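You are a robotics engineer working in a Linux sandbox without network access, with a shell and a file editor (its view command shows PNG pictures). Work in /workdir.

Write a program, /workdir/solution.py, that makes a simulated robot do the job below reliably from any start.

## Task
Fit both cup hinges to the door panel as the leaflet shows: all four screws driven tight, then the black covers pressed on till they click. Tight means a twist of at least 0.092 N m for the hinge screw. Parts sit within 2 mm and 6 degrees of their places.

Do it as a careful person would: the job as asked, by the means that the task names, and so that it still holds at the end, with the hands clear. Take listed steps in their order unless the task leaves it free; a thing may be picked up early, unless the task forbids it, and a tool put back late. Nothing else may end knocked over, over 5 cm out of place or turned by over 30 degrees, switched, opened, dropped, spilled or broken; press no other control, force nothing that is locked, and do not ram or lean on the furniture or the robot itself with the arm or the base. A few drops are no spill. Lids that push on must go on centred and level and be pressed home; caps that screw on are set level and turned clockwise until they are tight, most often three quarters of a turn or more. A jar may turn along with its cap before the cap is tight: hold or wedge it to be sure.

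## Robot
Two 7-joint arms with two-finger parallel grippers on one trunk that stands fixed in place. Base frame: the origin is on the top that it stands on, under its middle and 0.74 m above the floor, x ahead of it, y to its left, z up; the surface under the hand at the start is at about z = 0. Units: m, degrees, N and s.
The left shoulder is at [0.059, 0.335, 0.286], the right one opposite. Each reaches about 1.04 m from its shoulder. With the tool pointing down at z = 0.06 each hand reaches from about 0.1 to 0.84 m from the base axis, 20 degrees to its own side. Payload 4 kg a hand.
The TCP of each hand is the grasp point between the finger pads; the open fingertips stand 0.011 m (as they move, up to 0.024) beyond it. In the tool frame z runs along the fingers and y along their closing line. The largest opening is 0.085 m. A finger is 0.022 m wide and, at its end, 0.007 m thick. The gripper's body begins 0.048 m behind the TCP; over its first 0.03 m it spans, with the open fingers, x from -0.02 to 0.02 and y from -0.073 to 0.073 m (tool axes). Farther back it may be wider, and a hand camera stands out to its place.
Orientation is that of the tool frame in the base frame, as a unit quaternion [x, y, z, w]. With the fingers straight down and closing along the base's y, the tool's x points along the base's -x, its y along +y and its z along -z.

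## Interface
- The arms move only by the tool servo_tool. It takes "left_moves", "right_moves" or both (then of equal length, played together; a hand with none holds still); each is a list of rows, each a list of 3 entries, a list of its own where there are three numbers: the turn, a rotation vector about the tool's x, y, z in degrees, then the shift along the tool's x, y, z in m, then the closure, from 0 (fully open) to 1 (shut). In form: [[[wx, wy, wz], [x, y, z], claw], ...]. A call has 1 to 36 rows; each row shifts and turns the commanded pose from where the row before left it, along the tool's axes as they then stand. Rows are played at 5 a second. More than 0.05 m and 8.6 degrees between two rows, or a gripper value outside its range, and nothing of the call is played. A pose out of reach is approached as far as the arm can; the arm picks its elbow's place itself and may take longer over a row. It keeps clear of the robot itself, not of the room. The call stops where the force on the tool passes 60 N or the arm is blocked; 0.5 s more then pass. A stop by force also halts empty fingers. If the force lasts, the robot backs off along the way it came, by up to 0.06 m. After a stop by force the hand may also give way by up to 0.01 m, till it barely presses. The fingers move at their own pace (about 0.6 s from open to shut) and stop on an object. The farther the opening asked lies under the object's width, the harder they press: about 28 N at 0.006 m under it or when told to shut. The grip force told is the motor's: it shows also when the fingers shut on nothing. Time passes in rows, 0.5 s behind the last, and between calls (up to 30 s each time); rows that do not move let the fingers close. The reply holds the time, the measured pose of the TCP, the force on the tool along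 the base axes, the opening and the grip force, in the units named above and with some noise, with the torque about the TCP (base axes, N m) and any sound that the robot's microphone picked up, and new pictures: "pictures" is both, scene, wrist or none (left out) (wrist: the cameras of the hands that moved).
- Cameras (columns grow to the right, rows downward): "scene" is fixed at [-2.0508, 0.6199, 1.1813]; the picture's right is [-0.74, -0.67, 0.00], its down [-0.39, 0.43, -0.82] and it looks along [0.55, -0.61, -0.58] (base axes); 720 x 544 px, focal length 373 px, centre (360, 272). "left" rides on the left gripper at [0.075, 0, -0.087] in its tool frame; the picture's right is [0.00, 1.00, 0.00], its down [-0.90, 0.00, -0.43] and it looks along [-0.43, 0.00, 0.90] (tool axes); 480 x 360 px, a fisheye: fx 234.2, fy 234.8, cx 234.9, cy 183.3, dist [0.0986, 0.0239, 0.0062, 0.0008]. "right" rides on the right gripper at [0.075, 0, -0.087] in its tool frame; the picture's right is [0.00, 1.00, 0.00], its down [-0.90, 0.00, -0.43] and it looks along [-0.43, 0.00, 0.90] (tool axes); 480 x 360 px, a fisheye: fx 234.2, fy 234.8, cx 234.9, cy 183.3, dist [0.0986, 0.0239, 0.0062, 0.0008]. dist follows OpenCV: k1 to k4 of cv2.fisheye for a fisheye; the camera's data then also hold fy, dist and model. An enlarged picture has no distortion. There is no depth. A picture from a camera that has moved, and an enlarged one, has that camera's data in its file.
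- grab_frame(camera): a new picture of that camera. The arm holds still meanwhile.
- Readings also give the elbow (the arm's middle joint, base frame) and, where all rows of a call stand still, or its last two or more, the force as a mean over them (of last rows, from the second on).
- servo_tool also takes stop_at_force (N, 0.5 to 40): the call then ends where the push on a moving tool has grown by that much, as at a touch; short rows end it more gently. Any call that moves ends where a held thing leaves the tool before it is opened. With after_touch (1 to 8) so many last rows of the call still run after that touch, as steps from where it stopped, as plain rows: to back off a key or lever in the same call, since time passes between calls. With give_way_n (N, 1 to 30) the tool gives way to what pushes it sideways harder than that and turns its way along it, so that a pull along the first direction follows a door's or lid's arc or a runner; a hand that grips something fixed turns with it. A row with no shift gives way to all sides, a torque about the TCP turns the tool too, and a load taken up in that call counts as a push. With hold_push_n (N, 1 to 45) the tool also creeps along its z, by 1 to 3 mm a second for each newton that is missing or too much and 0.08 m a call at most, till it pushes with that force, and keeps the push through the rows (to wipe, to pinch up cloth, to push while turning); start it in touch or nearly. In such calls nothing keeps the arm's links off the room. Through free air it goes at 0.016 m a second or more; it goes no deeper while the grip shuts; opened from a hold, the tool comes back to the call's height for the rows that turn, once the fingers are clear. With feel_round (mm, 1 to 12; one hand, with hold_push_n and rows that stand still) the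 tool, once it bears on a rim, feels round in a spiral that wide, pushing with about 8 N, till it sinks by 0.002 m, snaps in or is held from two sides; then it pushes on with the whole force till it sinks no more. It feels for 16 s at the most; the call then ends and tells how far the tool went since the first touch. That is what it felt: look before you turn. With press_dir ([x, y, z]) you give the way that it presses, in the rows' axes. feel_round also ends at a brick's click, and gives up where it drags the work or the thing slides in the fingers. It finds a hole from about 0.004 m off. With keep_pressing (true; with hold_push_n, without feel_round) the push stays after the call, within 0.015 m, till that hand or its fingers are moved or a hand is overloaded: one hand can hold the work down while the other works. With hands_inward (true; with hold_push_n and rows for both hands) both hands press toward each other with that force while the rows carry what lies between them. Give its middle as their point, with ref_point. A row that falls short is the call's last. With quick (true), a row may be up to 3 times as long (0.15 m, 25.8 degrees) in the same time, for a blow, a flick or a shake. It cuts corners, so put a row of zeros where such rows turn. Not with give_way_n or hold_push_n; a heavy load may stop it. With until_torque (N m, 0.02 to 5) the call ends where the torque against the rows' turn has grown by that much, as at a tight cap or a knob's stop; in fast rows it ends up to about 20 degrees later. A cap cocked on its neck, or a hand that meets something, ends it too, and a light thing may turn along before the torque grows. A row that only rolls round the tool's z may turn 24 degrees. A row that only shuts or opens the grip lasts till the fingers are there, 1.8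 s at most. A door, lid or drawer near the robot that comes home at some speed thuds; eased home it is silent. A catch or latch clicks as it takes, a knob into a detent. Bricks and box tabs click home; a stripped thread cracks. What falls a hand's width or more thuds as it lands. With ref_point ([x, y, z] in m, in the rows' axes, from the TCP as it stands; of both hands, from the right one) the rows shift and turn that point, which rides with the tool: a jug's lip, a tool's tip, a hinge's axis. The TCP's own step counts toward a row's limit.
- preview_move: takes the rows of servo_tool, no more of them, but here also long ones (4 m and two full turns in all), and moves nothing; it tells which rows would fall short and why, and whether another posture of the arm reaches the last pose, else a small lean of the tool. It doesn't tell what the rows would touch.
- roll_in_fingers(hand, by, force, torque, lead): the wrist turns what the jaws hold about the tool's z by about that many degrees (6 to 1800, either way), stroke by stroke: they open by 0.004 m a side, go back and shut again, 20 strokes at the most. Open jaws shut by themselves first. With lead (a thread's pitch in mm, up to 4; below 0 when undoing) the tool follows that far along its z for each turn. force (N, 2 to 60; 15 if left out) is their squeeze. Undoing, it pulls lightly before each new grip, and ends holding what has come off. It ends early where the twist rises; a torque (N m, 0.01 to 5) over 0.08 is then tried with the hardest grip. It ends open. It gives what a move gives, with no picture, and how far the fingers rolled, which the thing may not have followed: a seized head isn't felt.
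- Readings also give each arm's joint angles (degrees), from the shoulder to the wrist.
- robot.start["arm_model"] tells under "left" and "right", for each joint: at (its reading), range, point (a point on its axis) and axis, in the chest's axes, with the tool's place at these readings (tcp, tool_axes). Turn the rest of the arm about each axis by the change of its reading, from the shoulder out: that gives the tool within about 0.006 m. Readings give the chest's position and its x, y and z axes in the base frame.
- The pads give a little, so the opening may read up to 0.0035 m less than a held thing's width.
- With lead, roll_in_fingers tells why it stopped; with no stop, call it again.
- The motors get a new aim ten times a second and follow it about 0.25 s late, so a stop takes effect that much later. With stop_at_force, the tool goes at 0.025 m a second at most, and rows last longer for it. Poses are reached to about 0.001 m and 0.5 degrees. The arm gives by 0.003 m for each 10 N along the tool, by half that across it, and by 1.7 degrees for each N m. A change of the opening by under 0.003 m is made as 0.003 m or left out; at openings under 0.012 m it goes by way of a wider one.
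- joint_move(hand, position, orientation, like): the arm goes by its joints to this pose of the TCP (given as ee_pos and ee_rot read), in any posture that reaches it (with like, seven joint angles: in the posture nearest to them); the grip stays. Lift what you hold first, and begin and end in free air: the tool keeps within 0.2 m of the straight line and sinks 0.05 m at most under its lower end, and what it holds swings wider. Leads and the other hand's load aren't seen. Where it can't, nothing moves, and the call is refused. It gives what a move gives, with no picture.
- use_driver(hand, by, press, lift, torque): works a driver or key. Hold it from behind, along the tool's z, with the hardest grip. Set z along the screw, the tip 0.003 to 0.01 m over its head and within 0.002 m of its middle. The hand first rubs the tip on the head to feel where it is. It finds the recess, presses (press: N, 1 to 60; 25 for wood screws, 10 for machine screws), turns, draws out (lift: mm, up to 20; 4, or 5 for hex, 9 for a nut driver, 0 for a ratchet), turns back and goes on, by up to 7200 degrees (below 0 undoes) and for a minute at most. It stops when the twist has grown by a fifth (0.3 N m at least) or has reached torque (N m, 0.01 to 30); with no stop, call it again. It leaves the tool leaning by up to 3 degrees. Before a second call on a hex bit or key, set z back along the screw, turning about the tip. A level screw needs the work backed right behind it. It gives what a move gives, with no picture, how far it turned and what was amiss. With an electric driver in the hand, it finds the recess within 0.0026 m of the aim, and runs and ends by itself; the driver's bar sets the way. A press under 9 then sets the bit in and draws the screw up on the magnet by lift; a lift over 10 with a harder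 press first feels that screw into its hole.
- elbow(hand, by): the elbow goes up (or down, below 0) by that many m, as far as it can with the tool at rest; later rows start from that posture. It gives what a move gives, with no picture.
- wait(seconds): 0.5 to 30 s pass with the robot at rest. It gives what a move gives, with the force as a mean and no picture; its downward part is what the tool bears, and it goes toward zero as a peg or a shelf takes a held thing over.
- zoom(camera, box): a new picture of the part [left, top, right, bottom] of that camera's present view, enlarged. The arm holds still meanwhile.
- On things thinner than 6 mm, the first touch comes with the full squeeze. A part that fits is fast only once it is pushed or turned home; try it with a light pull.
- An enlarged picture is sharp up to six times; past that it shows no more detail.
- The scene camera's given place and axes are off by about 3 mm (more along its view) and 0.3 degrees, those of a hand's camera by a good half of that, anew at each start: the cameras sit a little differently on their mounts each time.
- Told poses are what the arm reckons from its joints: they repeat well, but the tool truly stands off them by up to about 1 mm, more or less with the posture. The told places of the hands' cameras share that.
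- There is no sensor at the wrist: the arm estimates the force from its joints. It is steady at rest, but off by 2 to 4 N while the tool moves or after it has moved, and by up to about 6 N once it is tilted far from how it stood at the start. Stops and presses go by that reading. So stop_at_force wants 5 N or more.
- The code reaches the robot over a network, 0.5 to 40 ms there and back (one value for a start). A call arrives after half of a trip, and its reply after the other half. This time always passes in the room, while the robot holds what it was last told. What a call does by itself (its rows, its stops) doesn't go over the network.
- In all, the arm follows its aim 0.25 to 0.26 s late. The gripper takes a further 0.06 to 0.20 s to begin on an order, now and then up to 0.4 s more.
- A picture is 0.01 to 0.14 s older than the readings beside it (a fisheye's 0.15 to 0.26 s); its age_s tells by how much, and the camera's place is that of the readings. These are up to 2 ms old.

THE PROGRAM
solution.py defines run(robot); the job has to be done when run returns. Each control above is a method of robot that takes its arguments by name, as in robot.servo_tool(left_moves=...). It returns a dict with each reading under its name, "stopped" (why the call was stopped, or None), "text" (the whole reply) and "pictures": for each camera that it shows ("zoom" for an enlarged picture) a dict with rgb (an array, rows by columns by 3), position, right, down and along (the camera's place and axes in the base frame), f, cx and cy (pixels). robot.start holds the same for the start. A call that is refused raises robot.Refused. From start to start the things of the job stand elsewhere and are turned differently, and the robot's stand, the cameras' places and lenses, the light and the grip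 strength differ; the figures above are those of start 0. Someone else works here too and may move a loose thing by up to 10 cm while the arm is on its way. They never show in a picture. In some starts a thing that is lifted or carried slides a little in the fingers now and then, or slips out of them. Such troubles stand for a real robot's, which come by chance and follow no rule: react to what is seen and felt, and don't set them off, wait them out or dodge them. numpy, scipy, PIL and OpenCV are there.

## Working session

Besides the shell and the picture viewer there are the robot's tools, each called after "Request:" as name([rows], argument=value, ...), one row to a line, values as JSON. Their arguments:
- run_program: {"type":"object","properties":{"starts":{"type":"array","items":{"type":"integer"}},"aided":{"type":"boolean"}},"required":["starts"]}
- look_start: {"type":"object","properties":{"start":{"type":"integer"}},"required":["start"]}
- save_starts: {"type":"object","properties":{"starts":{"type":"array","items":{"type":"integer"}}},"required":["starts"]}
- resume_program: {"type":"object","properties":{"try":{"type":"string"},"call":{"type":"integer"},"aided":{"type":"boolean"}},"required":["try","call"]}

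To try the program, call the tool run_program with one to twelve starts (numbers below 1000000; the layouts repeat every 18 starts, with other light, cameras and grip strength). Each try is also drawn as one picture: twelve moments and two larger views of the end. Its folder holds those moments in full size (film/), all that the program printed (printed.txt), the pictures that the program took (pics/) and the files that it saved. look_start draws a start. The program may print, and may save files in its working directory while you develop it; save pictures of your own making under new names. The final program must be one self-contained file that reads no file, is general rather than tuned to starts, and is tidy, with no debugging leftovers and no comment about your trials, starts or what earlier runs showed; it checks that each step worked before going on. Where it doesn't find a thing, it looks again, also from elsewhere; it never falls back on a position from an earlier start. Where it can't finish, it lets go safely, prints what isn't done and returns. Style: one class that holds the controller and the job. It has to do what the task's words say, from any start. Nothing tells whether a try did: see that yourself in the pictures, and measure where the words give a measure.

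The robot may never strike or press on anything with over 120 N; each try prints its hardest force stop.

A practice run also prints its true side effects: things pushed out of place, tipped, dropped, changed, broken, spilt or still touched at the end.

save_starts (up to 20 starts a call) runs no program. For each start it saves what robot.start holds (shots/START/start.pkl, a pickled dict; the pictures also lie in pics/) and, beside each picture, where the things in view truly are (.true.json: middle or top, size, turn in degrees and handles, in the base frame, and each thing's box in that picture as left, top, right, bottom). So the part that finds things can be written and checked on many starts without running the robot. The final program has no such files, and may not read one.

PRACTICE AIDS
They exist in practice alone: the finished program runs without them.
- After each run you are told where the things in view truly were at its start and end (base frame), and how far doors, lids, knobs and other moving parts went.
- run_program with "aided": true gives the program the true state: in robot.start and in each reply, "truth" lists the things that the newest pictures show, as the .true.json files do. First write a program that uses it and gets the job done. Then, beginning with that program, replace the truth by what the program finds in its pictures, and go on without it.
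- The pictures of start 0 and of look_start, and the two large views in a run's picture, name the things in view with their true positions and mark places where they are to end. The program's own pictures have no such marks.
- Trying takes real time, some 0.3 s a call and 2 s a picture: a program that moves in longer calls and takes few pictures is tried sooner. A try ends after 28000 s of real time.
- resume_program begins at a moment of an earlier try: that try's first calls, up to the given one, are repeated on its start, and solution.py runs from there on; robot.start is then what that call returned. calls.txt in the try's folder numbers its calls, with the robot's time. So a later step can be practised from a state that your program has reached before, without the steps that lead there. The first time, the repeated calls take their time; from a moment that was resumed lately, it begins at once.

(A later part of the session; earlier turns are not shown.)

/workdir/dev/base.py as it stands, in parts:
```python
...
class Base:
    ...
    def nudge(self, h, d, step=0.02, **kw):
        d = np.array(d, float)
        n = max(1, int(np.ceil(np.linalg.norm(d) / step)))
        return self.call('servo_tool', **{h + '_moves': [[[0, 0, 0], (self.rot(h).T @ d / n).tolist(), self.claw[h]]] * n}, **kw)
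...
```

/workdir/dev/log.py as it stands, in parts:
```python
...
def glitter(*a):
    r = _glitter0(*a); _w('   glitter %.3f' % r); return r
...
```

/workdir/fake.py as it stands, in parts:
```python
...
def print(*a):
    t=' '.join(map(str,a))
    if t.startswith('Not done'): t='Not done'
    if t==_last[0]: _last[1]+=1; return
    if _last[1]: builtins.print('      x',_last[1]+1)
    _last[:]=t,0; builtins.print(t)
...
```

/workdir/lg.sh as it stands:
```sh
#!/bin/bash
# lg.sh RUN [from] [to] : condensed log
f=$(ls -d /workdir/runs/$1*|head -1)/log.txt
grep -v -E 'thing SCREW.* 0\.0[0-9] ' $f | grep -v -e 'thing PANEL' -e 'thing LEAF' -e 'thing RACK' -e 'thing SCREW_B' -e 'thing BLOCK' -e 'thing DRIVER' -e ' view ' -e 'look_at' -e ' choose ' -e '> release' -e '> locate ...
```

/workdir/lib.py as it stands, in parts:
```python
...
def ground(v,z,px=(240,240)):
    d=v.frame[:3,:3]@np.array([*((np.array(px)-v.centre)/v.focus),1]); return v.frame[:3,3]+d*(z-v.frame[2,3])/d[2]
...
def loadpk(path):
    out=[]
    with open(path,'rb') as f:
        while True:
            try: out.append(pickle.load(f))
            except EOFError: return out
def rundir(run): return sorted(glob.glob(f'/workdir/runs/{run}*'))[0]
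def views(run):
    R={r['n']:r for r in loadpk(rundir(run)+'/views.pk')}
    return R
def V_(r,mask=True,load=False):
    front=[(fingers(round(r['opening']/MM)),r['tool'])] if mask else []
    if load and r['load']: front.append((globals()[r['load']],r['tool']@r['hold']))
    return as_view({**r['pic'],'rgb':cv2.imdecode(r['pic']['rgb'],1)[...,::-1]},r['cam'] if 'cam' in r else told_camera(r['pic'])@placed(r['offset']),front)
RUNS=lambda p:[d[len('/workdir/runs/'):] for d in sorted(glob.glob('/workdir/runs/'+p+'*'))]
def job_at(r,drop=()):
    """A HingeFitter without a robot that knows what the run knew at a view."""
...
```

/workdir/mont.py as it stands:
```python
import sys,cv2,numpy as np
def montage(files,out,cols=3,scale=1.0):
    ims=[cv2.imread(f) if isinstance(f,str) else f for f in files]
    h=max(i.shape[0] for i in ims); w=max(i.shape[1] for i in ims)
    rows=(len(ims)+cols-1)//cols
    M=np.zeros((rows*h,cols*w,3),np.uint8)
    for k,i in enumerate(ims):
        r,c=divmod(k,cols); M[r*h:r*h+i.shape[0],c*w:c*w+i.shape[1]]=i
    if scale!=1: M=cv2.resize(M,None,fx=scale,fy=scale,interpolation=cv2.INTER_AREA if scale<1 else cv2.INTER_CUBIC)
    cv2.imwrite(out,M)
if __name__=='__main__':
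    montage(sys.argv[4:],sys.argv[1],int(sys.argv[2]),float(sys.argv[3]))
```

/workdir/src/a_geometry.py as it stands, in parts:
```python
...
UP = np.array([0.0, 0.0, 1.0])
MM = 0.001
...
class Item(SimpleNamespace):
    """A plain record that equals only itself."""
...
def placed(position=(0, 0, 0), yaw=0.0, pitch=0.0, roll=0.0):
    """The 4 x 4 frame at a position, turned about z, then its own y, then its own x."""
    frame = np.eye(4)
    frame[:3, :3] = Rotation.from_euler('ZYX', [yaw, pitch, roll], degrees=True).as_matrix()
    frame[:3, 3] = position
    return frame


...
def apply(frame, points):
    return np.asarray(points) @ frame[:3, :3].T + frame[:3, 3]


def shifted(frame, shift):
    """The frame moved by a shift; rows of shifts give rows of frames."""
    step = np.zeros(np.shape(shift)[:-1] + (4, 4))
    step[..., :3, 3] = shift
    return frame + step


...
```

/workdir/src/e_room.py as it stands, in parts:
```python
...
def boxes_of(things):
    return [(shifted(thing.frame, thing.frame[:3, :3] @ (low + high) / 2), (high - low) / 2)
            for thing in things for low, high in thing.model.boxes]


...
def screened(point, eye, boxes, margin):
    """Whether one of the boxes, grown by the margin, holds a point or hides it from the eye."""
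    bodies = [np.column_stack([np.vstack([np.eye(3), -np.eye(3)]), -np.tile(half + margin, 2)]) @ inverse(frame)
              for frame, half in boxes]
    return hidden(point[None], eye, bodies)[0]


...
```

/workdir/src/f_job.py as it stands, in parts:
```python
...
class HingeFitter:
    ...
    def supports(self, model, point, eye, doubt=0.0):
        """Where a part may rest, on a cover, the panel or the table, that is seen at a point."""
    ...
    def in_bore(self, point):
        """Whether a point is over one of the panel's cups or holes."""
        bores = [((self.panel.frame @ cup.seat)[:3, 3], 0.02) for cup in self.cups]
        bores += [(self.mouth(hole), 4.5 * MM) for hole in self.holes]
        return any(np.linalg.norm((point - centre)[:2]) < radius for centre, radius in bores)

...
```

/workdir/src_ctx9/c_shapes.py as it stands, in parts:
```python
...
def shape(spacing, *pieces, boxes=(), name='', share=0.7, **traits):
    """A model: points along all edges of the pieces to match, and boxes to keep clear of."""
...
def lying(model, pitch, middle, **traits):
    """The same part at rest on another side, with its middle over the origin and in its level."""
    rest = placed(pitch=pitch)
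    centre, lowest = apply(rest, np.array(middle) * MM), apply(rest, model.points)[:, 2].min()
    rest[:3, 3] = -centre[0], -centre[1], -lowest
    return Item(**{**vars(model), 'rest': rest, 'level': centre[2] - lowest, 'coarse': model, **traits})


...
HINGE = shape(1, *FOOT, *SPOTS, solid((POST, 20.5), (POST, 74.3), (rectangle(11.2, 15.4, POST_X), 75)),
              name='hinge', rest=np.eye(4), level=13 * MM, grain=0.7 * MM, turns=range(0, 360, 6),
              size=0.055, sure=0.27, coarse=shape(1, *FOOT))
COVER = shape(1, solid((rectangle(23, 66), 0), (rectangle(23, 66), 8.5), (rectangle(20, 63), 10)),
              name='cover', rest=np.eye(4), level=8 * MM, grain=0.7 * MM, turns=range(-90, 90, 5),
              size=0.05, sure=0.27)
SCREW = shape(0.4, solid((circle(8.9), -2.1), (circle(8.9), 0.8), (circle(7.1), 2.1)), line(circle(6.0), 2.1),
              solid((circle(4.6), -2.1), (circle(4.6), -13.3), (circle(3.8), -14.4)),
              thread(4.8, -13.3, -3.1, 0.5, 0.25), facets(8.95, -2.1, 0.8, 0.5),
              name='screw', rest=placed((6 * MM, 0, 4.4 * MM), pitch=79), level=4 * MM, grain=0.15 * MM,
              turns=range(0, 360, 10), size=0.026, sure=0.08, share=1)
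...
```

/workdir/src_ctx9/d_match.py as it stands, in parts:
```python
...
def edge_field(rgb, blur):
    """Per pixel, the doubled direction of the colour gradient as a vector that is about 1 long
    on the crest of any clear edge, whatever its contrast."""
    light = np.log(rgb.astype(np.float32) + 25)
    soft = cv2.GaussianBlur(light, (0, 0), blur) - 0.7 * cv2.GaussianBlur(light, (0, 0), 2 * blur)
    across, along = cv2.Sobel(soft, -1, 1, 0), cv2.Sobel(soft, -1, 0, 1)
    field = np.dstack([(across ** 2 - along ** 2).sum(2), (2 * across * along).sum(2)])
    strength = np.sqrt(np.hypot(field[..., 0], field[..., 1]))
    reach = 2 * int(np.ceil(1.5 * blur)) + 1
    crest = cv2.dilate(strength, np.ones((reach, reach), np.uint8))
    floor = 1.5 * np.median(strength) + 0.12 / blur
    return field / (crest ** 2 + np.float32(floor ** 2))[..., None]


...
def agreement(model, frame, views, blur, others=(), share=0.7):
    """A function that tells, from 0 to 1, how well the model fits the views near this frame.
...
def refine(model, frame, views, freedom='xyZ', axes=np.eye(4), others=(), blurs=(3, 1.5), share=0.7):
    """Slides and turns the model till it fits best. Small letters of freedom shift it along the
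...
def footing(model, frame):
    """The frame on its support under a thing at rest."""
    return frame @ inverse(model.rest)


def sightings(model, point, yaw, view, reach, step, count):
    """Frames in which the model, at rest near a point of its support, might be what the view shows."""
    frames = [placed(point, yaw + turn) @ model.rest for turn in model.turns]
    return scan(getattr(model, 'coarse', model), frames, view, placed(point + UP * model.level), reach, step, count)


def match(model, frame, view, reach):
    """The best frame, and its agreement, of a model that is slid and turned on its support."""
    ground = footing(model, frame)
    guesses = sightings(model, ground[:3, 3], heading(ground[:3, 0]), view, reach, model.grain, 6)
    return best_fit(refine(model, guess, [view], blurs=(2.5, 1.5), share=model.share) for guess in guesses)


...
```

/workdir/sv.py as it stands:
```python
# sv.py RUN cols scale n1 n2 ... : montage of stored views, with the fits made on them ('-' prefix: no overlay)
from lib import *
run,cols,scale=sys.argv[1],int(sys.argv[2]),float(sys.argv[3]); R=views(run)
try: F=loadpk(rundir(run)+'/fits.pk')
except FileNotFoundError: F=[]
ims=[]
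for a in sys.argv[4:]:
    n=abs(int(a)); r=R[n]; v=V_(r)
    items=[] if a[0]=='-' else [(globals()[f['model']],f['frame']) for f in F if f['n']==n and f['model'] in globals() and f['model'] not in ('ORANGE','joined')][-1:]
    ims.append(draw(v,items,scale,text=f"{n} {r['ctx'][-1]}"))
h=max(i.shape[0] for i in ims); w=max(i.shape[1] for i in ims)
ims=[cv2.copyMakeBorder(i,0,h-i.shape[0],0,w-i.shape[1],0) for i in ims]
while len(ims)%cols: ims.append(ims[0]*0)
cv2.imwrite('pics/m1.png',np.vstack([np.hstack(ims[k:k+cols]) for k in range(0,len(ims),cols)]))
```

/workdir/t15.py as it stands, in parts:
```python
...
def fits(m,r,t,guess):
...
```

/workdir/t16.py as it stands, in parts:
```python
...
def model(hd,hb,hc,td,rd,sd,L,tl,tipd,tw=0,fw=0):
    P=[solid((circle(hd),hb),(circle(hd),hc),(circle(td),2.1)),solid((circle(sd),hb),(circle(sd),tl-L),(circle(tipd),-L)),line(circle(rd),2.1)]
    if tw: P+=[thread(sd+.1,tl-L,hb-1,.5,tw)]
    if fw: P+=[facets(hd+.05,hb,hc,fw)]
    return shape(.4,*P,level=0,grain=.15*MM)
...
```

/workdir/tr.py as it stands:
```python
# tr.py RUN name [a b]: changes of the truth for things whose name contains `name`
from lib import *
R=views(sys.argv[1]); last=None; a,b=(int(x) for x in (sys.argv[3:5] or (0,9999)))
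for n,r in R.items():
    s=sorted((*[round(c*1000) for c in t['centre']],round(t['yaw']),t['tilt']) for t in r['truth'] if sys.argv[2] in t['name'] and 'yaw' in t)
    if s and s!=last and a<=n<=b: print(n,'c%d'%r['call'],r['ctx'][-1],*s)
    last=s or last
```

View /workdir/pics/m1.png

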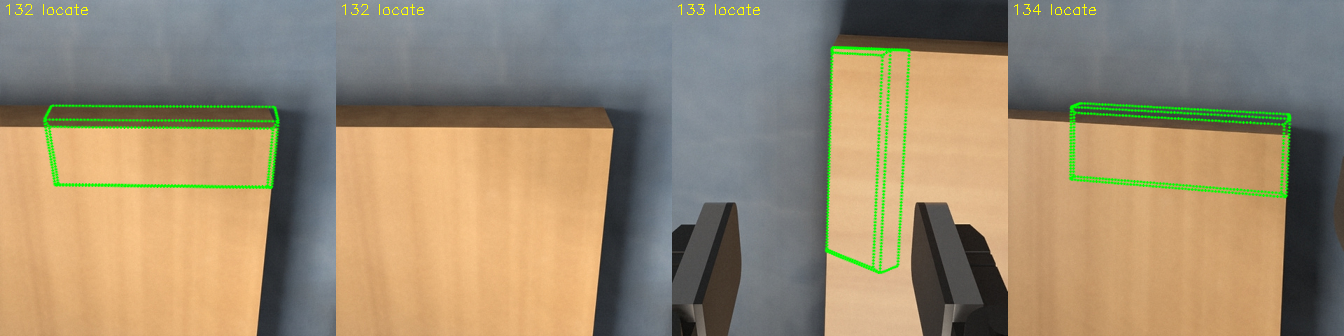

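```bash
cd /workdir && grep -E 'TROUBLE|shut to' runs/037_start123/log.txt | awk '$1>500' | cut -c1-110 | head -24; python tr.py 037_start123 'hinge screw' 70 1000 | awk '{print $1,$2,$3; for(i=4;i<=NF;i+=5) if($(i+4)!="0)") s=s" "$i$(i+1)$(i+2)$(i+3)$(i+4); print s; s=""}' | paste - - | awk '{k=$4$5$6; if(k!=p && NF>3) print; if (NF>3) p=k}' | cut -c1-150 | head -20
```

```text
 505.1 c280  !! TROUBLE in insert : the screw did not go in
 582.2 c331     shut to 0.0088 (132.8 -66.6 21.6|35 62)
 660.4 c379     shut to 0.0088 (182.6 -119.4 25.3|39 -0)
 668.1 c384  !! TROUBLE in travel : the screw slipped out of the fingers
1050.9 c628  !! TROUBLE in fetch : no loose screw was found
1295.5 c816  !! TROUBLE in fetch : no loose screw was found
1489.1 c937     shut to 0.0224 (140.3 -18.8 26.4|-1 0)
1773.7 c1147 !! TROUBLE in fetch : no way to take the screw was found
1795.9 c1156 !! TROUBLE in fetch : no way to take the screw was found
1800.5 c1158 !! TROUBLE in fetch : no way to take the screw was found
1804.9 c1160 !! TROUBLE in fetch : no way to take the screw was found
2362.4 c1618 !! TROUBLE in fetch : no way to take the screw was found
2628.3 c1828 !! TROUBLE in fetch : no loose screw was found
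70 c307 locate_panel	 (115,-79,3,162,79) (187,-116,3,95,79)
74 c337 locate_load	 (187,-116,3,95,79) (403,144,49,169,2)
77 c358 locate_panel	 (187,-116,3,95,79)
```

```bash
cd /workdir && W=150 ./lg.sh 037_start122 150 470 | grep -E 'HINGE|TROUBLE|FALSE|joined|shut|hold' | head -40; python tr.py 037_start122 'cup hinge' 1 70 | cut -c1-120; python tr.py 037_start122 'lamin' 1 70 | cut -c1-120
```

```text
 157.9 c94 fit v37 match_askew HINGE (243.2 -222.2 -0.0|14.0 0.0 0.0) 0.58
 167.1 c98 shut to 0.0172 (252.5 -219.7 53.0|14 -0)
 169.8 c99 hold True (9.8 0.0 53.0|180.0 0.0 180.0) off (0.2 0.0 -1.0|0.0 0.0 0.0) open 0.0172 grip 44.3
 174.2 c102 fit v38 best_guess HINGE (434.8 101.5 68.8|3.2 0.1 0.4) 0.56 from 
 174.2 c102 hold True (10.2 0.1 51.8|180.0 0.2 180.0) off (-0.2 0.1 0.2|0.0 -0.2 -0.0) open 0.0168 grip 45.1
 174.2 c104 fit v40 best_guess joined (358.9 73.4 0.0|2.6 0.0 0.0) 0.62 from 
 174.2 c104 fit v40 refine joined (358.9 72.4 1.4|2.9 0.0 0.0) 0.64
 174.2 c104 fit v40 refine joined (359.2 72.9 0.5|2.9 0.0 0.0) 0.59
 179.6 c107 !! TROUBLE in feel : the hinge slipped out of the fingers
 190.8 c118 thing HINGE (440.3 -8.2 7.0|3.4 3.0 0.0) 1.0 fitted
 190.8 c118 thing HINGE2 (402.1 230.8 39.9|-87.1 -70.5 180.0) 0.26 
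 190.8 c118 !! TROUBLE in fetch : no way to take the hinge was found
 228.6 c122 fit v47 match_askew HINGE2 (421.1 237.1 27.8|-100.1 -73.5 -167.1) 0.17
 228.6 c122 !! FALSE from locate
 236.8 c132 thing HINGE (440.3 -8.2 7.0|3.4 3.0 0.0) 1.0 fitted
 236.8 c132 thing HINGE3 (436.6 158.7 36.2|-179.0 74.0 180.0) 0.31 
 273.0 c137 fit v54 match_askew HINGE3 (436.4 160.2 42.5|-171.2 69.9 -172.5) 0.44
 281.8 c141 shut to 0.0168 (476.6 160.7 37.7|-179 -4)
 284.1 c142 hold True (-40.4 0.0 -1.8|180.0 -74.0 0.0) off (0.7 -0.0 0.3|-0.0 0.0 -0.0) open 0.0168 grip 45.0
 323.4 c163 fit v55 match_askew HINGE3 (368.1 -35.8 54.7|-46.3 74.0 180.0) 0.14
 323.4 c163 !! FALSE from locate
 323.4 c163 !! FALSE from take
 336.0 c173 thing HINGE (440.3 -8.2 7.0|3.4 3.0 0.0) 1.0 fitted
 336.0 c173 thing HINGE1 (328.5 -1.9 36.2|150.5 89.0 -180.0) 0.41 
 372.1 c177 fit v62 match_askew HINGE1 (329.8 -3.3 36.2|150.5 89.0 180.0) 0.42
 381.0 c181 shut to 0.0172 (370.9 -27.0 47.3|151 -25)
 383.3 c182 hold True (-37.7 0.0 29.6|0.0 -66.0 180.0) off (-0.1 -0.0 0.3|-0.0 0.0 0.0) open 0.0172 grip 45.1
 392.7 c187 fit v63 best_guess HINGE1 (441.0 101.2 60.9|2.9 -2.0 0.0) 0.33 from 
 392.7 c187 hold True (-41.8 0.1 36.0|-0.0 -64.2 -180.0) off (4.1 -0.1 -6.0|0.0 -1.8 -0.0) open 0.0168 grip 44.7
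 392.7 c189 fit v65 best_guess joined (361.8 70.7 0.0|4.0 0.0 0.0) 0.16 from 
 392.7 c189 fit v65 refine joined (361.9 70.6 -0.0|4.1 0.0 0.0) 0.15
 392.7 c189 fit v65 refine joined (364.0 69.3 -0.0|5.4 0.0 0.0) 0.05
 400.0 c193 !! TROUBLE in locate_panel : the panel is not where it was seen
 408.1 c197 fit v67 best_guess HINGE1 (433.3 219.2 67.0|3.1 -4.4 -0.0) 0.29 from 
 408.1 c197 hold True (-40.0 -0.1 38.2|-0.0 -60.0 -180.0) off (6.8 0.1 -5.3|0.0 -6.0 -0.0) open 0.0168 grip 45.1
 408.1 c199 fit v69 best_guess joined (359.3 71.5 0.0|3.0 0.0 0.0) 0.29 from 
 408.1 c199 fit v69 refine joined (358.7 71.4 1.6|3.1 0.0 0.0) 0.29
 408.1 c199 fit v69 refine joined (359.2 71.0 0.6|3.1 0.0 0.0) 0.13
 416.1 c204 !! TROUBLE in locate_panel : the panel is not where it was seen
 456.0 c223 fit v71 match_askew HINGE1 (334.5 102.8 35.7|120.2 89.0 -180.0) 0.37
1 c7 calibrate (242, -222, 38, -76, 0) (565, -220, 38, -43, 0)
33 c74 locate_load (242, -222, 38, -76, 0) (396, -11, 104, -87, 0)
36 c85 fit_hinge (242, -222, 38, -76, 0) (442, -8, 44, -86, 3)
38 c102 locate_load (434, 101, 106, -87, 0) (442, -8, 44, -86, 3)
41 c113 search (442, -8, 44, -86, 3) (472, 161, 30, -89, 109)
55 c163 locate (361, -21, 35, -120, 91) (442, -8, 44, -86, 3)
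63 c187 locate_load (437, 102, 101, -87, 3) (442, -8, 44, -86, 3)
66 c193 find (358, 78, 301, -180, 63) (442, -8, 44, -86, 3)
67 c197 locate_load (429, 219, 105, -87, 5) (442, -8, 44, -86, 3)
68 c198 locate_panel (429, 220, 105, -87, 5) (442, -8, 44, -86, 3)
70 c204 find (292, 69, 293, -90, 52) (442, -8, 44, -86, 3)
1 c7 calibrate (359, 72, 9, -87, 0)
```

```bash
cd /workdir && W=170 ./lg.sh 037_start123 655 700 | head -24; python - <<'EOF'
from lib import *
R=views('037_start123'); S={}
for n,r in R.items():
    if n>80:
        for t in r['truth']:
            if t['name']=='hinge screw': S.setdefault((*[round(c*1000) for c in t['centre']],t.get('tilt')),[]).append(n)
for k,v in S.items(): print(k,len(v),v[:8])
EOF
grep -E 'match SCREW|glitter' runs/037_start123/log.txt | awk '$1>668' | awk '/match/{m=$0; next} {if ($4>0.04) print substr(m,1,90), $4}' | awk '$11>0.08 || $10>0.08' | head -20
```

```text
 658.0 c377 feel False (182.2 -119.4 27.3|39 0) F [-0.5, -1.1, -0.2] load None
 660.4 c379 shut to 0.0088 (182.6 -119.4 25.3|39 -0)
 662.1 c380 hold True (-0.2 0.0 21.1|-0.0 -79.0 180.0) off (0.2 0.0 -0.2|0.0 0.0 0.0) open 0.0088 grip 43.0
 662.1 c380 >>> set_down l
 667.0 c383 * servo_tool stop: row 17 (left hand): the held thing left the tool; the commanded pose is now the (295.9 8.7 80.5|150 -0) F [-1.1, -1.2, -0.8]
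 668.1 c384 !! TROUBLE in travel : the screw slipped out of the fingers
 668.1 c384 > stand_screw l the left screw of the left hinge
 668.1 c384 >>> search l
 671.6 c385 feel False (296.3 8.9 130.1|150 0) F [0.2, -0.7, -1.5] load None
 675.7 c388 at l (234.0 7.6 315.2|-180 8) J [89, 6, 24, 100, 5, 72, -67]
 677.4 c395 >>>> find_parts l
 677.4 c395 thing HINGE (422.4 27.9 6.6|5.5 3.0 0.0) 1.0 fitted
 677.4 c395 thing HINGE (407.0 197.2 6.6|5.0 3.0 -0.0) 1.0 fitted
 677.4 c395 thing COVER (72.6 67.1 0.0|-16.9 0.0 0.0) 0.39 
 677.4 c395 thing COVER (140.3 -17.6 0.0|-91.2 0.0 0.0) 0.54 
 677.4 c395 thing SCREW (410.0 49.1 32.9|5.5 0.0 0.0) 1.0 fitted
 677.4 c395 thing SCREW (398.8 173.7 32.9|5.0 0.0 0.0) 1.0 fitted
 677.4 c395 thing SCREW (414.6 5.8 30.9|5.5 0.0 0.0) 1.0 fitted
 677.4 c395 thing SCREW (294.6 9.4 22.5|0.0 79.0 0.0) 0.23 
 688.8 c398 at l (322.7 10.8 86.0|-0 5) J [46, 33, -2, 107, -4, 43, 135]
 688.8 c399 fit v88 match SCREW (291.6 6.6 22.5|-88.9 79.0 0.0) 0.13
 688.8 c399 glitter 0.064
 699.8 c402 at l (267.4 630.4 348.8|-125 -0) J [-11, 9, 53, 92, -7, 82, 10]
(187, -116, 3, 79) 1 [81]
(399, 174, 25, 0) 662 [81, 82, 83, 84, 85, 86, 87, 88]
(409, 49, 26, 0) 571 [81, 82, 83, 84, 85, 86, 87, 88]
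(413, 4, 25, 0) 613 [82, 83, 84, 85, 86, 87, 88, 89]
(289, 8, 27, 0) 572 [82, 83, 84, 85, 86, 87, 88, 89]
 688.8 c399     fit v88 match SCREW (291.6 6.6 22.5|-88.9 79.0 0.0) 0.13 from (294.4 9.4 2 0.064
 724.6 c410     fit v89 match SCREW (288.9 2.2 22.5|90.3 79.0 0.0) 0.14 from (297.5 13.0 2 0.066
 775.4 c442     fit v104 match SCREW (291.6 7.7 22.5|0.4 79.0 0.0) 0.13 from (295.4 8.2 22 0.060
 781.9 c446     fit v105 match SCREW (285.3 9.8 22.5|124.9 79.0 -0.0) 0.12 from (291.8 7.6 0.041
1470.5 c929     fit v357 match SCREW (112.5 -10.9 4.4|-1.1 79.0 -0.0) 0.18 from (115.7 -10 0.056
1470.5 c929     fit v357 match SCREW (112.5 -10.9 4.4|-1.1 79.0 -0.0) 0.18 from (115.7 -10 0.062
1773.7 c1147    fit v470 match SCREW (324.7 303.8 4.4|0.5 79.0 0.0) 0.10 from (319.7 320.3 0.041
```

```bash
cd /workdir && python sv.py 037_start123 4 0.7 -88 -89 -104 -105
```

```text
(no output)
```

View /workdir/pics/m1.png

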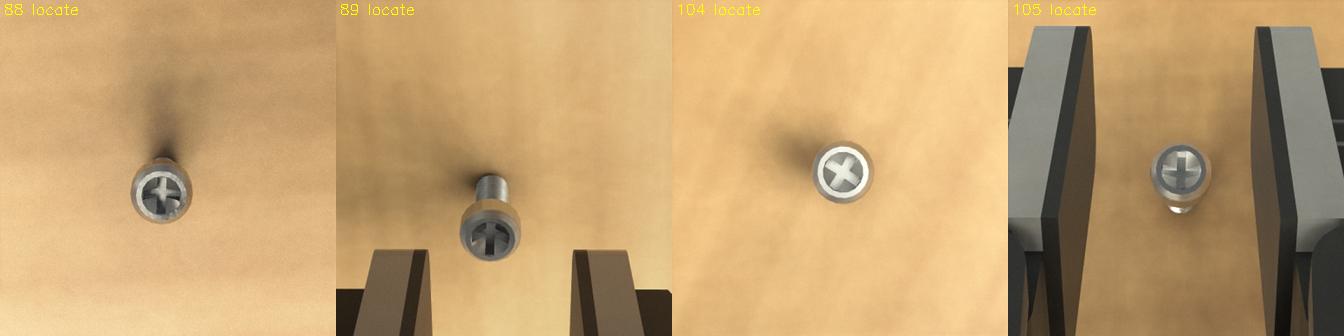

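```bash
cd /workdir
cat > t20.py <<'EOF'
from lib import *
import sys
def halves(model,frame,view,blur=1.5):
    out=[]
    for axis in (0,1):
        for side in (-1,1):
            m=Item(**{**vars(model),'weights':model.weights*(side*(model.points-model.middle)[:,axis]>0)})
            out.append(agreement(m,frame,[view],blur,share=0)(frame))
    return out
rows=[]
for run in sum([RUNS(p) for p in sys.argv[1:]],[]):
    if '104' in run: continue
    R=views(run)
    for f in loadpk(rundir(run)+'/fits.pk'):
        if f['ctx'][-1]=='locate' and f['model'][:5] in('COVER','HINGE'):
            r=R[f['n']]; M=globals()[f['model']]; v=V_(r); mid=apply(f['frame'],M.middle)
            T=[t for t in r['truth'] if t['name']==('hinge cover' if M is COVER else 'cup hinge') and np.linalg.norm(np.array(t['centre'][:2])-mid[:2])<.012]
            g=footing(M,f['frame']); tilt=np.degrees(np.arccos(min(g[2,2],1)))
            rows.append((f['model'][:5]+'L'*(len(f['model'])>5),bool(T),round(f['score'],2),round(min(halves(M,f['frame'],v)),2),round(tilt),round(g[2,3]*1000,1),T and T[0].get('tilt'),run[:3]+run[9:],f['n']))
for k in ('COVER','HINGE','HINGEL'):
    t=[r for r in rows if r[0]==k and r[1]]; print(k,'true',len(t),'lowest score',sorted(r[2] for r in t)[:6],'lowest half',[(r[3],r[2],r[7],r[8]) for r in sorted(t,key=lambda r:r[3])[:6]])
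    print('   askew',[r[2:] for r in t if r[4]>0.5])
    print('   false',[r[2:] for r in rows if r[0]==k and not r[1]])
EOF
python t20.py 027 033 035 037 2>&1 | sed 's/np.float64//g; s/np.float32//g' | cut -c1-1500
```

```text
COVER true 192 lowest score [(0.32), (0.35), (0.36), (0.37), (0.37), (0.4)] lowest half [((0.05), (0.55), '02759', 116), ((0.08), (0.41), '02770', 108), ((0.19), (0.41), '02767', 156), ((0.26), (0.54), '02765', 113), ((0.26), (0.51), '02771', 124), ((0.27), (0.35), '02769', 144)]
   askew [((0.64), (0.61), 1, (-0.4), 0, '02759', 111), ((0.66), (0.64), 2, (19.1), 0, '02759', 112), ((0.66), (0.64), 2, (18.8), 0, '02759', 112), ((0.61), (0.57), 1, (18.9), 0, '02759', 112), ((0.77), (0.74), 2, (1.8), 0, '02759', 116), ((0.55), (0.05), 3, (8.0), 0, '02759', 116), ((0.7), (0.59), 1, (19.1), 0, '02759', 117), ((0.7), (0.59), 1, (19.1), 0, '02759', 117), ((0.63), (0.48), 1, (21.5), 0, '02759', 117), ((0.59), (0.44), 8, (18.5), 0, '02759', 124), ((0.45), (0.29), 14, (24.6), 0, '02759', 124), ((0.62), (0.48), 1, (15.2), 0, '02759', 131), ((0.68), (0.58), 1, (18.2), 0, '02759', 131), ((0.37), (0.31), 4, (-10.5), 0, '02763', 119), ((0.76), (0.74), 1, (-1.0), 0, '02763', 119), ((0.59), (0.49), 3, (7.5), 0, '02763', 119), ((0.73), (0.58), 1, (18.9), 0, '02763', 120), ((0.66), (0.47), 1, (21.2), 0, '02763', 120), ((0.65), (0.48), 1, (-4.1), 0, '02765', 113), ((0.68), (0.52), 2, (-1.9), 0, '02765', 113), ((0.54), (0.26), 1, (4.9), 0, '02765', 113), ((0.7), (0.59), 1, (0.4), 0, '02765', 117), ((0.7), (0.59), 1, (0.3), 0, '02765', 117), ((0.71), (0.6), 1, (0.2), 0, '02765', 117), ((0.45), (0.32), 25, (-12.0), 0, '02767', 152), ((0.58), (0.43), 4, (2.0), 0, '02767', 152), ((0.68), (0.54), 2, (-0.1), 0, '02767', 152), ((0.47), (0.38), 5, (-10.2), 0, '02767', 156), ((0.58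), (0.51), 1, (-0.8), 0, '02767', 156), ((0.41), (0.19), 5, (12.0), 0, '02767', 156), ((0.4), (0.28), 4, (8.6), 0, '02767', 157), ((0.67), (0.55), 2, (19.0), 0, '02767', 157), ((0.67), (0.54), 2, (18.9), 
   false [((0.32), (0.24), 4, (-10.9), [], '02759', 111), ((0.34), (0.27), 3, (9.7), [], '02759', 111), ((0.38), (0.29), 6, (-11.3), [], '02759', 116), ((0.12), (-0.0), 0, (0.0), [], '02763', 113), ((0.08), (-0.02), 25, (-9.2), [], '02763', 113), ((0.15), (-0.0), 2, (2.5), [], '02763', 113), ((0.1), (0.0), 3, (15.7), [], '02763', 113), ((0.38), (0.32), 3, (12.7), [], '02769', 143), ((0.01), (0.0), 11, (7.1), [], '035106', 114), ((0.32), (0.05), 7, (18.5), [], '037108', 132), ((0.35), (0.06), 41, (16.5), [], '037108', 133), ((0.19), (0.05), 0, (16.5), [], '037108', 134)]
HINGE true 182 lowest score [(0.31), (0.34), (0.4), (0.4), (0.41), (0.42)] lowest half [((0.24), (0.31), '02768', 33), ((0.25), (0.46), '02769', 33), ((0.27), (0.4), '02762', 28), ((0.29), (0.4), '02766', 33), ((0.29), (0.34), '03378', 28), ((0.31), (0.48), '02759', 29)]
   askew [((0.48), (0.31), 1, (1.8), 0, '02759', 29), ((0.5), (0.44), 1, (-1.1), 0, '02759', 34), ((0.49), (0.43), 1, (-1.3), 0, '02759', 34), ((0.52), (0.4), 1, (-0.8), 0, '02761', 28), ((0.54), (0.36), 1, (-0.6), 0, '02761', 33), ((0.54), (0.36), 1, (-0.6), 0, '02761', 33), ((0.49), (0.37), 1, (0.0), 0, '02761', 33), ((0.48), (0.34), 1, (0.1), 0, '02761', 39), ((0.4), (0.27), 1, (-7.8), 0, '02762', 28), ((0.51), (0.42), 1, (1.0), 0, '02762', 33), ((0.51), (0.41), 1, (0.9), 0, '02762', 33), ((0.51), (0.42), 1, (1.0), 0, '02762', 33), ((0.58), (0.47), 1, (0.0), 0, '02763', 28), ((0.58), (0.47), 1, (0.3), 0, '02763', 28), ((0.58), (0.47), 1, (0.1), 0, '02763', 28), ((0.56), (0.46), 1, (1.2), 0, '02763', 33), ((0.56), (0.46), 1, (1.1), 0,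 '02763', 33), ((0.55), (0.45), 1, (1.7), 0, '02763', 33), ((0.57), (0.52), 1, (0.9), 0, '02764', 28), ((0.57), (0.53), 1, (0.7), 0, '02764', 28), ((0.57), (0.53), 1, (0.8), 0, '02764', 28), ((0.56), (0.33), 1, (0.2), 0, '02765', 28), ((0.51), (0.45), 1, (1.1), 0, '02765', 33), ((0.5), (0.45), 1, (1.2), 0, '02765', 33), ((0.51), (0.39), 1, (0.3), 0, '02766', 28), ((0.51), (0.39), 1, (0.4), 0, '02766', 28), ((0.51), (0.39), 1, (0.4), 0, '02766', 28), ((0.48), (0.42), 1, (2.0), 0, '02767', 36), ((0.48), (0.41), 1, (2.1), 0, '02767', 36), ((0.31), (0.24), 2, (-10.8), 0, '02768', 33), ((0.55), (0.39), 1, (0.5), 0, '02768', 33), ((0.55), (0.37), 1, (-0.4), 0, '02768', 33), ((0.51), (0.41), 1, (1.1), 0, '02769', 28), ((0.51), (0.4), 1, (1.8), 0, '027
   false [((0.07), (0.05), 0, (18.0), [], '02767', 38), ((0.07), (0.06), 9, (-5.2), [], '02767', 38), ((0.06), (0.05), 1, (19.1), [], '02767', 38), ((0.07), (0.02), 5, (35.9), [], '02767', 38)]
HINGEL true 7 lowest score [(0.34), (0.36), (0.36), (0.36), (0.37), (0.42)] lowest half [((0.27), (0.36), '02767', 44), ((0.3), (0.36), '02767', 44), ((0.3), (0.36), '02767', 44), ((0.3), (0.37), '037122', 71), ((0.31), (0.34), '02767', 44), ((0.39), (0.42), '037122', 62)]
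   askew [((0.36), (0.27), 2, (15.8), 91, '02767', 44), ((0.36), (0.3), 2, (19.3), 91, '02767', 44), ((0.34), (0.31), 8, (22.3), 91, '02767', 44), ((0.44), (0.42), 5, (4.2), 109, '037122', 54)]
   false [((0.25), (-0.0), 12, (4.1), [], '03378', 48), ((0.21), (0.06), 7, (10.6), [], '03378', 74), ((0.17), (0.09), 5, (8.8), [], '037122', 47), ((0.14), (0.03), 0, (18.5), [], '037122', 55)]
```

```bash
cd /workdir && python t20.py 033 035 037 2>&1 | sed 's/np.float64//g; s/np.float32//g' | grep askew | cut -c1-900; cat > t21.py <<'EOF'
from lib import *
import sys
def halves(model,frame,view,blur=1):
    return min(agreement(Item(**{**vars(model),'weights':model.weights*(side*(model.points-model.middle)[:,axis]>0)}),frame,[view],blur,share=1)(frame) for axis in (0,1) for side in (-1,1))
for run in sum([RUNS(p) for p in sys.argv[1:]],[]):
    R=views(run); r0=next(r for r in R.values() if r['ctx'][-1]=='locate'); j=job_at(r0,('HINGE','COVER','SCREW'))
    screens=boxes_of(t for t in j.things if t is not j.panel)
    out=[]
    for M,name in ((COVER,'hinge cover'),(HINGE,'cup hinge')):
        T={tuple(t['centre'][:2]) for r in R.values() if r['n']<r0['n'] for t in r['truth'] if t['name']==name}; best={}; false=[]
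        for r in R.values():
            if r['n']<r0['n'] and r['ctx'][-1]=='survey' and r['pic'].get('dist') is None:
                v=V_(r); c=ground(v,0,np.array(v.rgb.shape[1::-1])/2); eye=v.frame[:3,3]
                for g in sightings(M,c,0,v,0.1,MM,5):
                    p=footing(M,g)[:3,3]; g=shifted(g,j.supports(M,p+UP*M.level,eye)[0]-p)
                    f,s=refine(M,g,[v],blurs=(2,1),share=1)
                    if s<.2 or screened(f[:3,3]+UP*M.level,eye,screens,-2*MM): continue
                    h=halves(M,f,v); k=[t for t in T if np.linalg.norm(f[:2,3]-t)<.006]
                    if k: best[k[0]]=max(best.get(k[0],(0,0)),(round(float(s),2),round(float(h),2)))
                    elif not any(np.linalg.norm(f[:2,3]-t)<.025 for t in T): false.append((round(float(s),2),round(float(h),2)))
        out.append(f'{M.name} {list(best.values())} false {max(false,default=0)} {max(false,key=lambda x:x[1],default=0)}')
    print(run[-3:],*out,flush=True)
EOF
(timeout 400 python t21.py 037_start108 037_start109 037_start11[0-5] > /tmp/a.txt 2>&1 & timeout 400 python t21.py 037_start118 037_start12 035_start9[0-9] > /tmp/b.txt 2>&1; wait); cat /tmp/a.txt /tmp/b.txt
```

```text
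   askew [((0.51), (0.46), 2, (-0.5), 0, '03591', 123), ((0.73), (0.6), 1, (18.9), 0, '037110', 117), ((0.61), (0.56), 5, (-2.7), 0, '037115', 132), ((0.74), (0.59), 2, (19.0), 0, '037121', 118)]
   askew []
   askew [((0.44), (0.42), 5, (4.2), 109, '037122', 54)]
108 cover [(0.54, 0.52), (0.33, 0.29)] false (0.33, 0.06) (0.21, 0.16) hinge [(0.44, 0.32), (0.5, 0.38)] false (0.23, 0.04) (0.21, 0.06)
109 cover [(0.52, 0.47), (0.68, 0.64)] false (0.27, 0.18) (0.26, 0.23) hinge [(0.5, 0.33), (0.53, 0.33)] false 0 0
110 cover [(0.35, 0.32), (0.53, 0.46)] false (0.27, 0.05) (0.24, 0.19) hinge [(0.53, 0.3), (0.53, 0.29)] false (0.2, 0.05) (0.2, 0.05)
111 cover [(0.44, 0.39), (0.54, 0.44)] false (0.22, 0.1) (0.22, 0.1) hinge [(0.47, 0.25), (0.52, 0.37)] false 0 0
112 cover [(0.56, 0.53), (0.53, 0.47)] false (0.29, 0.07) (0.26, 0.25) hinge [(0.52, 0.33), (0.5, 0.32)] false (0.21, -0.01) (0.21, -0.01)
113 cover [(0.55, 0.54), (0.61, 0.61)] false (0.28, 0.06) (0.21, 0.1) hinge [(0.5, 0.33), (0.52, 0.38)] false 0 0
114 cover [(0.48, 0.47), (0.49, 0.44)] false (0.26, 0.09) (0.22, 0.17) hinge [(0.54, 0.42), (0.53, 0.4)] false 0 0
115 cover [(0.48, 0.44), (0.51, 0.47)] false (0.37, 0.1) (0.26, 0.17) hinge [(0.56, 0.35), (0.37, 0.26)] false (0.23, 0.04) (0.22, 0.05)
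118 cover [(0.58, 0.57), (0.54, 0.51)] false (0.23, 0.04) (0.22, 0.12) hinge [(0.53, 0.39), (0.44, 0.28)] false 0 0
121 cover [(0.53, 0.51), (0.4, 0.36)] false (0.24, 0.05) (0.21, 0.15) hinge [(0.49, 0.31), (0.53, 0.37)] false 0 0
122 cover [(0.64, 0.6), (0.57, 0.54)] false (0.26, 0.21) (0.26, 0.21) hinge [(0.49, 0.31), (0.51, 0.34)] false (0.21, 0.02) (0.21, 0.02)
123 cover [(0.39, 0.36), (0.56, 0.52)] false (0.31, 0.01) (0.2, 0.14) hinge [(0.48, 0.33), (0.47, 0.29)] false (0.24, -0.01) (0.24, -0.01)
t90 cover [(0.41, 0.39), (0.28, 0.21)] false (0.3, 0.06) (0.27, 0.18) hinge [(0.36, 0.25), (0.45, 0.4)] false 0 0
t91 cover [(0.51, 0.49), (0.42, 0.41)] false (0.25, 0.22) (0.25, 0.22) hinge [(0.47, 0.32), (0.52, 0.31)] false 0 0
t95 cover [(0.54, 0.35), (0.59, 0.53)] false (0.27, 0.08) (0.27, 0.08) hinge [(0.44, 0.28), (0.49, 0.35)] false 0 0
t97 cover [(0.44, 0.33), (0.58, 0.48)] false (0.37, 0.07) (0.24, 0.18) hinge [(0.55, 0.37), (0.42, 0.31)] false (0.23, -0.0) (0.2, 0.1)
t98 cover [(0.35, 0.26), (0.43, 0.4)] false (0.3, 0.05) (0.25, 0.19) hinge [(0.58, 0.44), (0.5, 0.31)] false 0 0
t99 cover [(0.54, 0.47), (0.55, 0.52)] false (0.31, 0.0) (0.2, 0.12) hinge [(0.5, 0.36), (0.57, 0.4)] false (0.22, 0.02) (0.22, 0.02)
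```

```bash
cd /workdir && cat > t22.py <<'EOF'
from lib import *
import sys
ENDS=[lying(SCREW,p,(0,0,z),turns=[0]) for p,z in ((0,2.1),(180,-2.1))]
out=[]
for run in sum([RUNS(p) for p in sys.argv[1:]],[]):
    R=views(run); F={}
    for f in loadpk(rundir(run)+'/fits.pk'):
        if f['ctx'][-1]=='locate' and f['model']=='SCREW' and f['guess'] is not None: F.setdefault(f['n'],[]).append(f)
    for n,fs in list(F.items())[:120]:
        r=R[n]; v=V_(r); ly=max(f['score']*(glitter(v,f['frame'])>.04) for f in fs); j=job_at(r)
        c=ground(v,footing(SCREW,fs[0]['guess'])[2,3]+.004,np.array(v.rgb.shape[1::-1])/2)
        fits=[(k,*match(m,placed(foot)@m.rest,v,.017)) for k,m in enumerate(ENDS) for foot in j.supports(SCREW,c,v.frame[:3,3],0.01)]
        k,fr,s=max(fits,key=lambda x:x[2])
        T=[t.get('tilt') for t in r['truth'] if t['name']=='hinge screw' and np.linalg.norm(np.array(t['centre'][:2])-fr[:2,3])<.012]
        out.append((round(float(s),2),k,round(float(ly),2),T,bool(j.in_bore(fr[:3,3])),round(float(glitter(v,fr)),2),run[-3:],n))
print('upright',[o for o in out if any(t is not None and (t<10 or t>160) for t in o[3])])
L=[o for o in out if 79 in o[3]]; print('lying',len(L),sorted(L,key=lambda o:o[2]-o[0])[:8])
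N=[o for o in out if not o[3]]; print('none',len(N),sorted(N,key=lambda o:-o[0])[:10])
EOF
(timeout 550 python t22.py 037 > /tmp/a.txt 2>&1 & timeout 550 python t22.py 035 > /tmp/b.txt 2>&1; wait); cat /tmp/a.txt /tmp/b.txt | cut -c1-900
```

```text
upright [(0.37, 0, 0.13, [0], False, 0.4, '123', 88), (0.27, 0, 0.14, [0], False, 0.12, '123', 89), (0.43, 0, 0.0, [0], False, 0.15, '123', 90), (0.49, 0, 0.0, [0], False, 0.01, '123', 97), (0.51, 0, 0.13, [0], False, 0.09, '123', 104), (0.35, 0, 0.0, [0], False, 0.12, '123', 105), (0.28, 0, 0.0, [0], False, 0.21, '123', 106), (0.49, 0, 0.0, [0], False, -0.01, '123', 114), (0.48, 0, 0.0, [0], False, 0.11, '123', 198), (0.49, 0, 0.0, [0], False, 0.16, '123', 254)]
lying 178 [(0.21, 1, 0.18, [79], False, 0.04, '111', 52), (0.18, 1, 0.15, [79], False, 0.13, '115', 86), (0.18, 1, 0.16, [79], False, 0.15, '108', 44), (0.14, 0, 0.13, [79], False, 0.18, '113', 53), (0.17, 1, 0.17, [79], False, 0.14, '114', 60), (0.17, 0, 0.18, [79], False, 0.41, '115', 88), (0.19, 1, 0.2, [79], False, 0.13, '108', 57), (0.16, 1, 0.17, [79], False, 0.54, '109', 60)]
none 71 [(0.23, 1, 0.0, [], False, -0.03, '123', 168), (0.22, 1, 0.0, [], False, 0.01, '123', 646), (0.21, 1, 0.0, [], False, -0.01, '123', 391), (0.21, 1, 0.0, [], False, -0.01, '123', 419), (0.21, 1, 0.0, [], False, -0.0, '123', 420), (0.2, 1, 0.0, [], False, -0.0, '123', 392), (0.18, 0, 0.26, [], False, 0.18, '109', 83), (0.18, 0, 0.21, [], False, 0.22, '118', 75), (0.18, 1, 0.0, [], False, 0.01, '123', 143), (0.18, 1, 0.0, [], False, -0.01, '123', 196)]
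upright [(0.25, 1, 0.13, [168, 0], True, -0.0, '104', 1529), (0.17, 0, 0.0, [168, 0], True, 0.35, '104', 1530)]
lying 185 [(0.16, 0, 0.0, [79], False, 0.41, 't97', 42), (0.2, 1, 0.17, [79], False, 0.37, 't90', 70), (0.2, 0, 0.17, [79], False, 0.76, 't99', 50), (0.18, 1, 0.17, [79], False, 0.08, 't95', 53), (0.18, 1, 0.18, [79], False, 0.07, 't95', 45), (0.15, 1, 0.15, [79], False, 0.4, 't97', 68), (0.21, 1, 0.21, [79], False, 0.09, 't97', 70), (0.18, 1, 0.18, [79], False, 0.06, 't97', 113)]
none 117 [(0.22, 1, 0.0, [], False, 0.06, '104', 1986), (0.21, 1, 0.0, [], False, 0.0, '104', 149), (0.21, 1, 0.0, [], False, -0.0, '104', 1179), (0.21, 1, 0.0, [], False, -0.0, '104', 1304), (0.2, 1, 0.0, [], False, 0.01, '104', 679), (0.2, 1, 0.0, [], False, 0.0, '104', 1029), (0.2, 1, 0.0, [], False, 0.0, '104', 1204), (0.2, 1, 0.0, [], False, 0.0, '104', 1936), (0.19, 1, 0.0, [], False, 0.01, '104', 122), (0.19, 1, 0.0, [], False, -0.01, '104', 151)]
```

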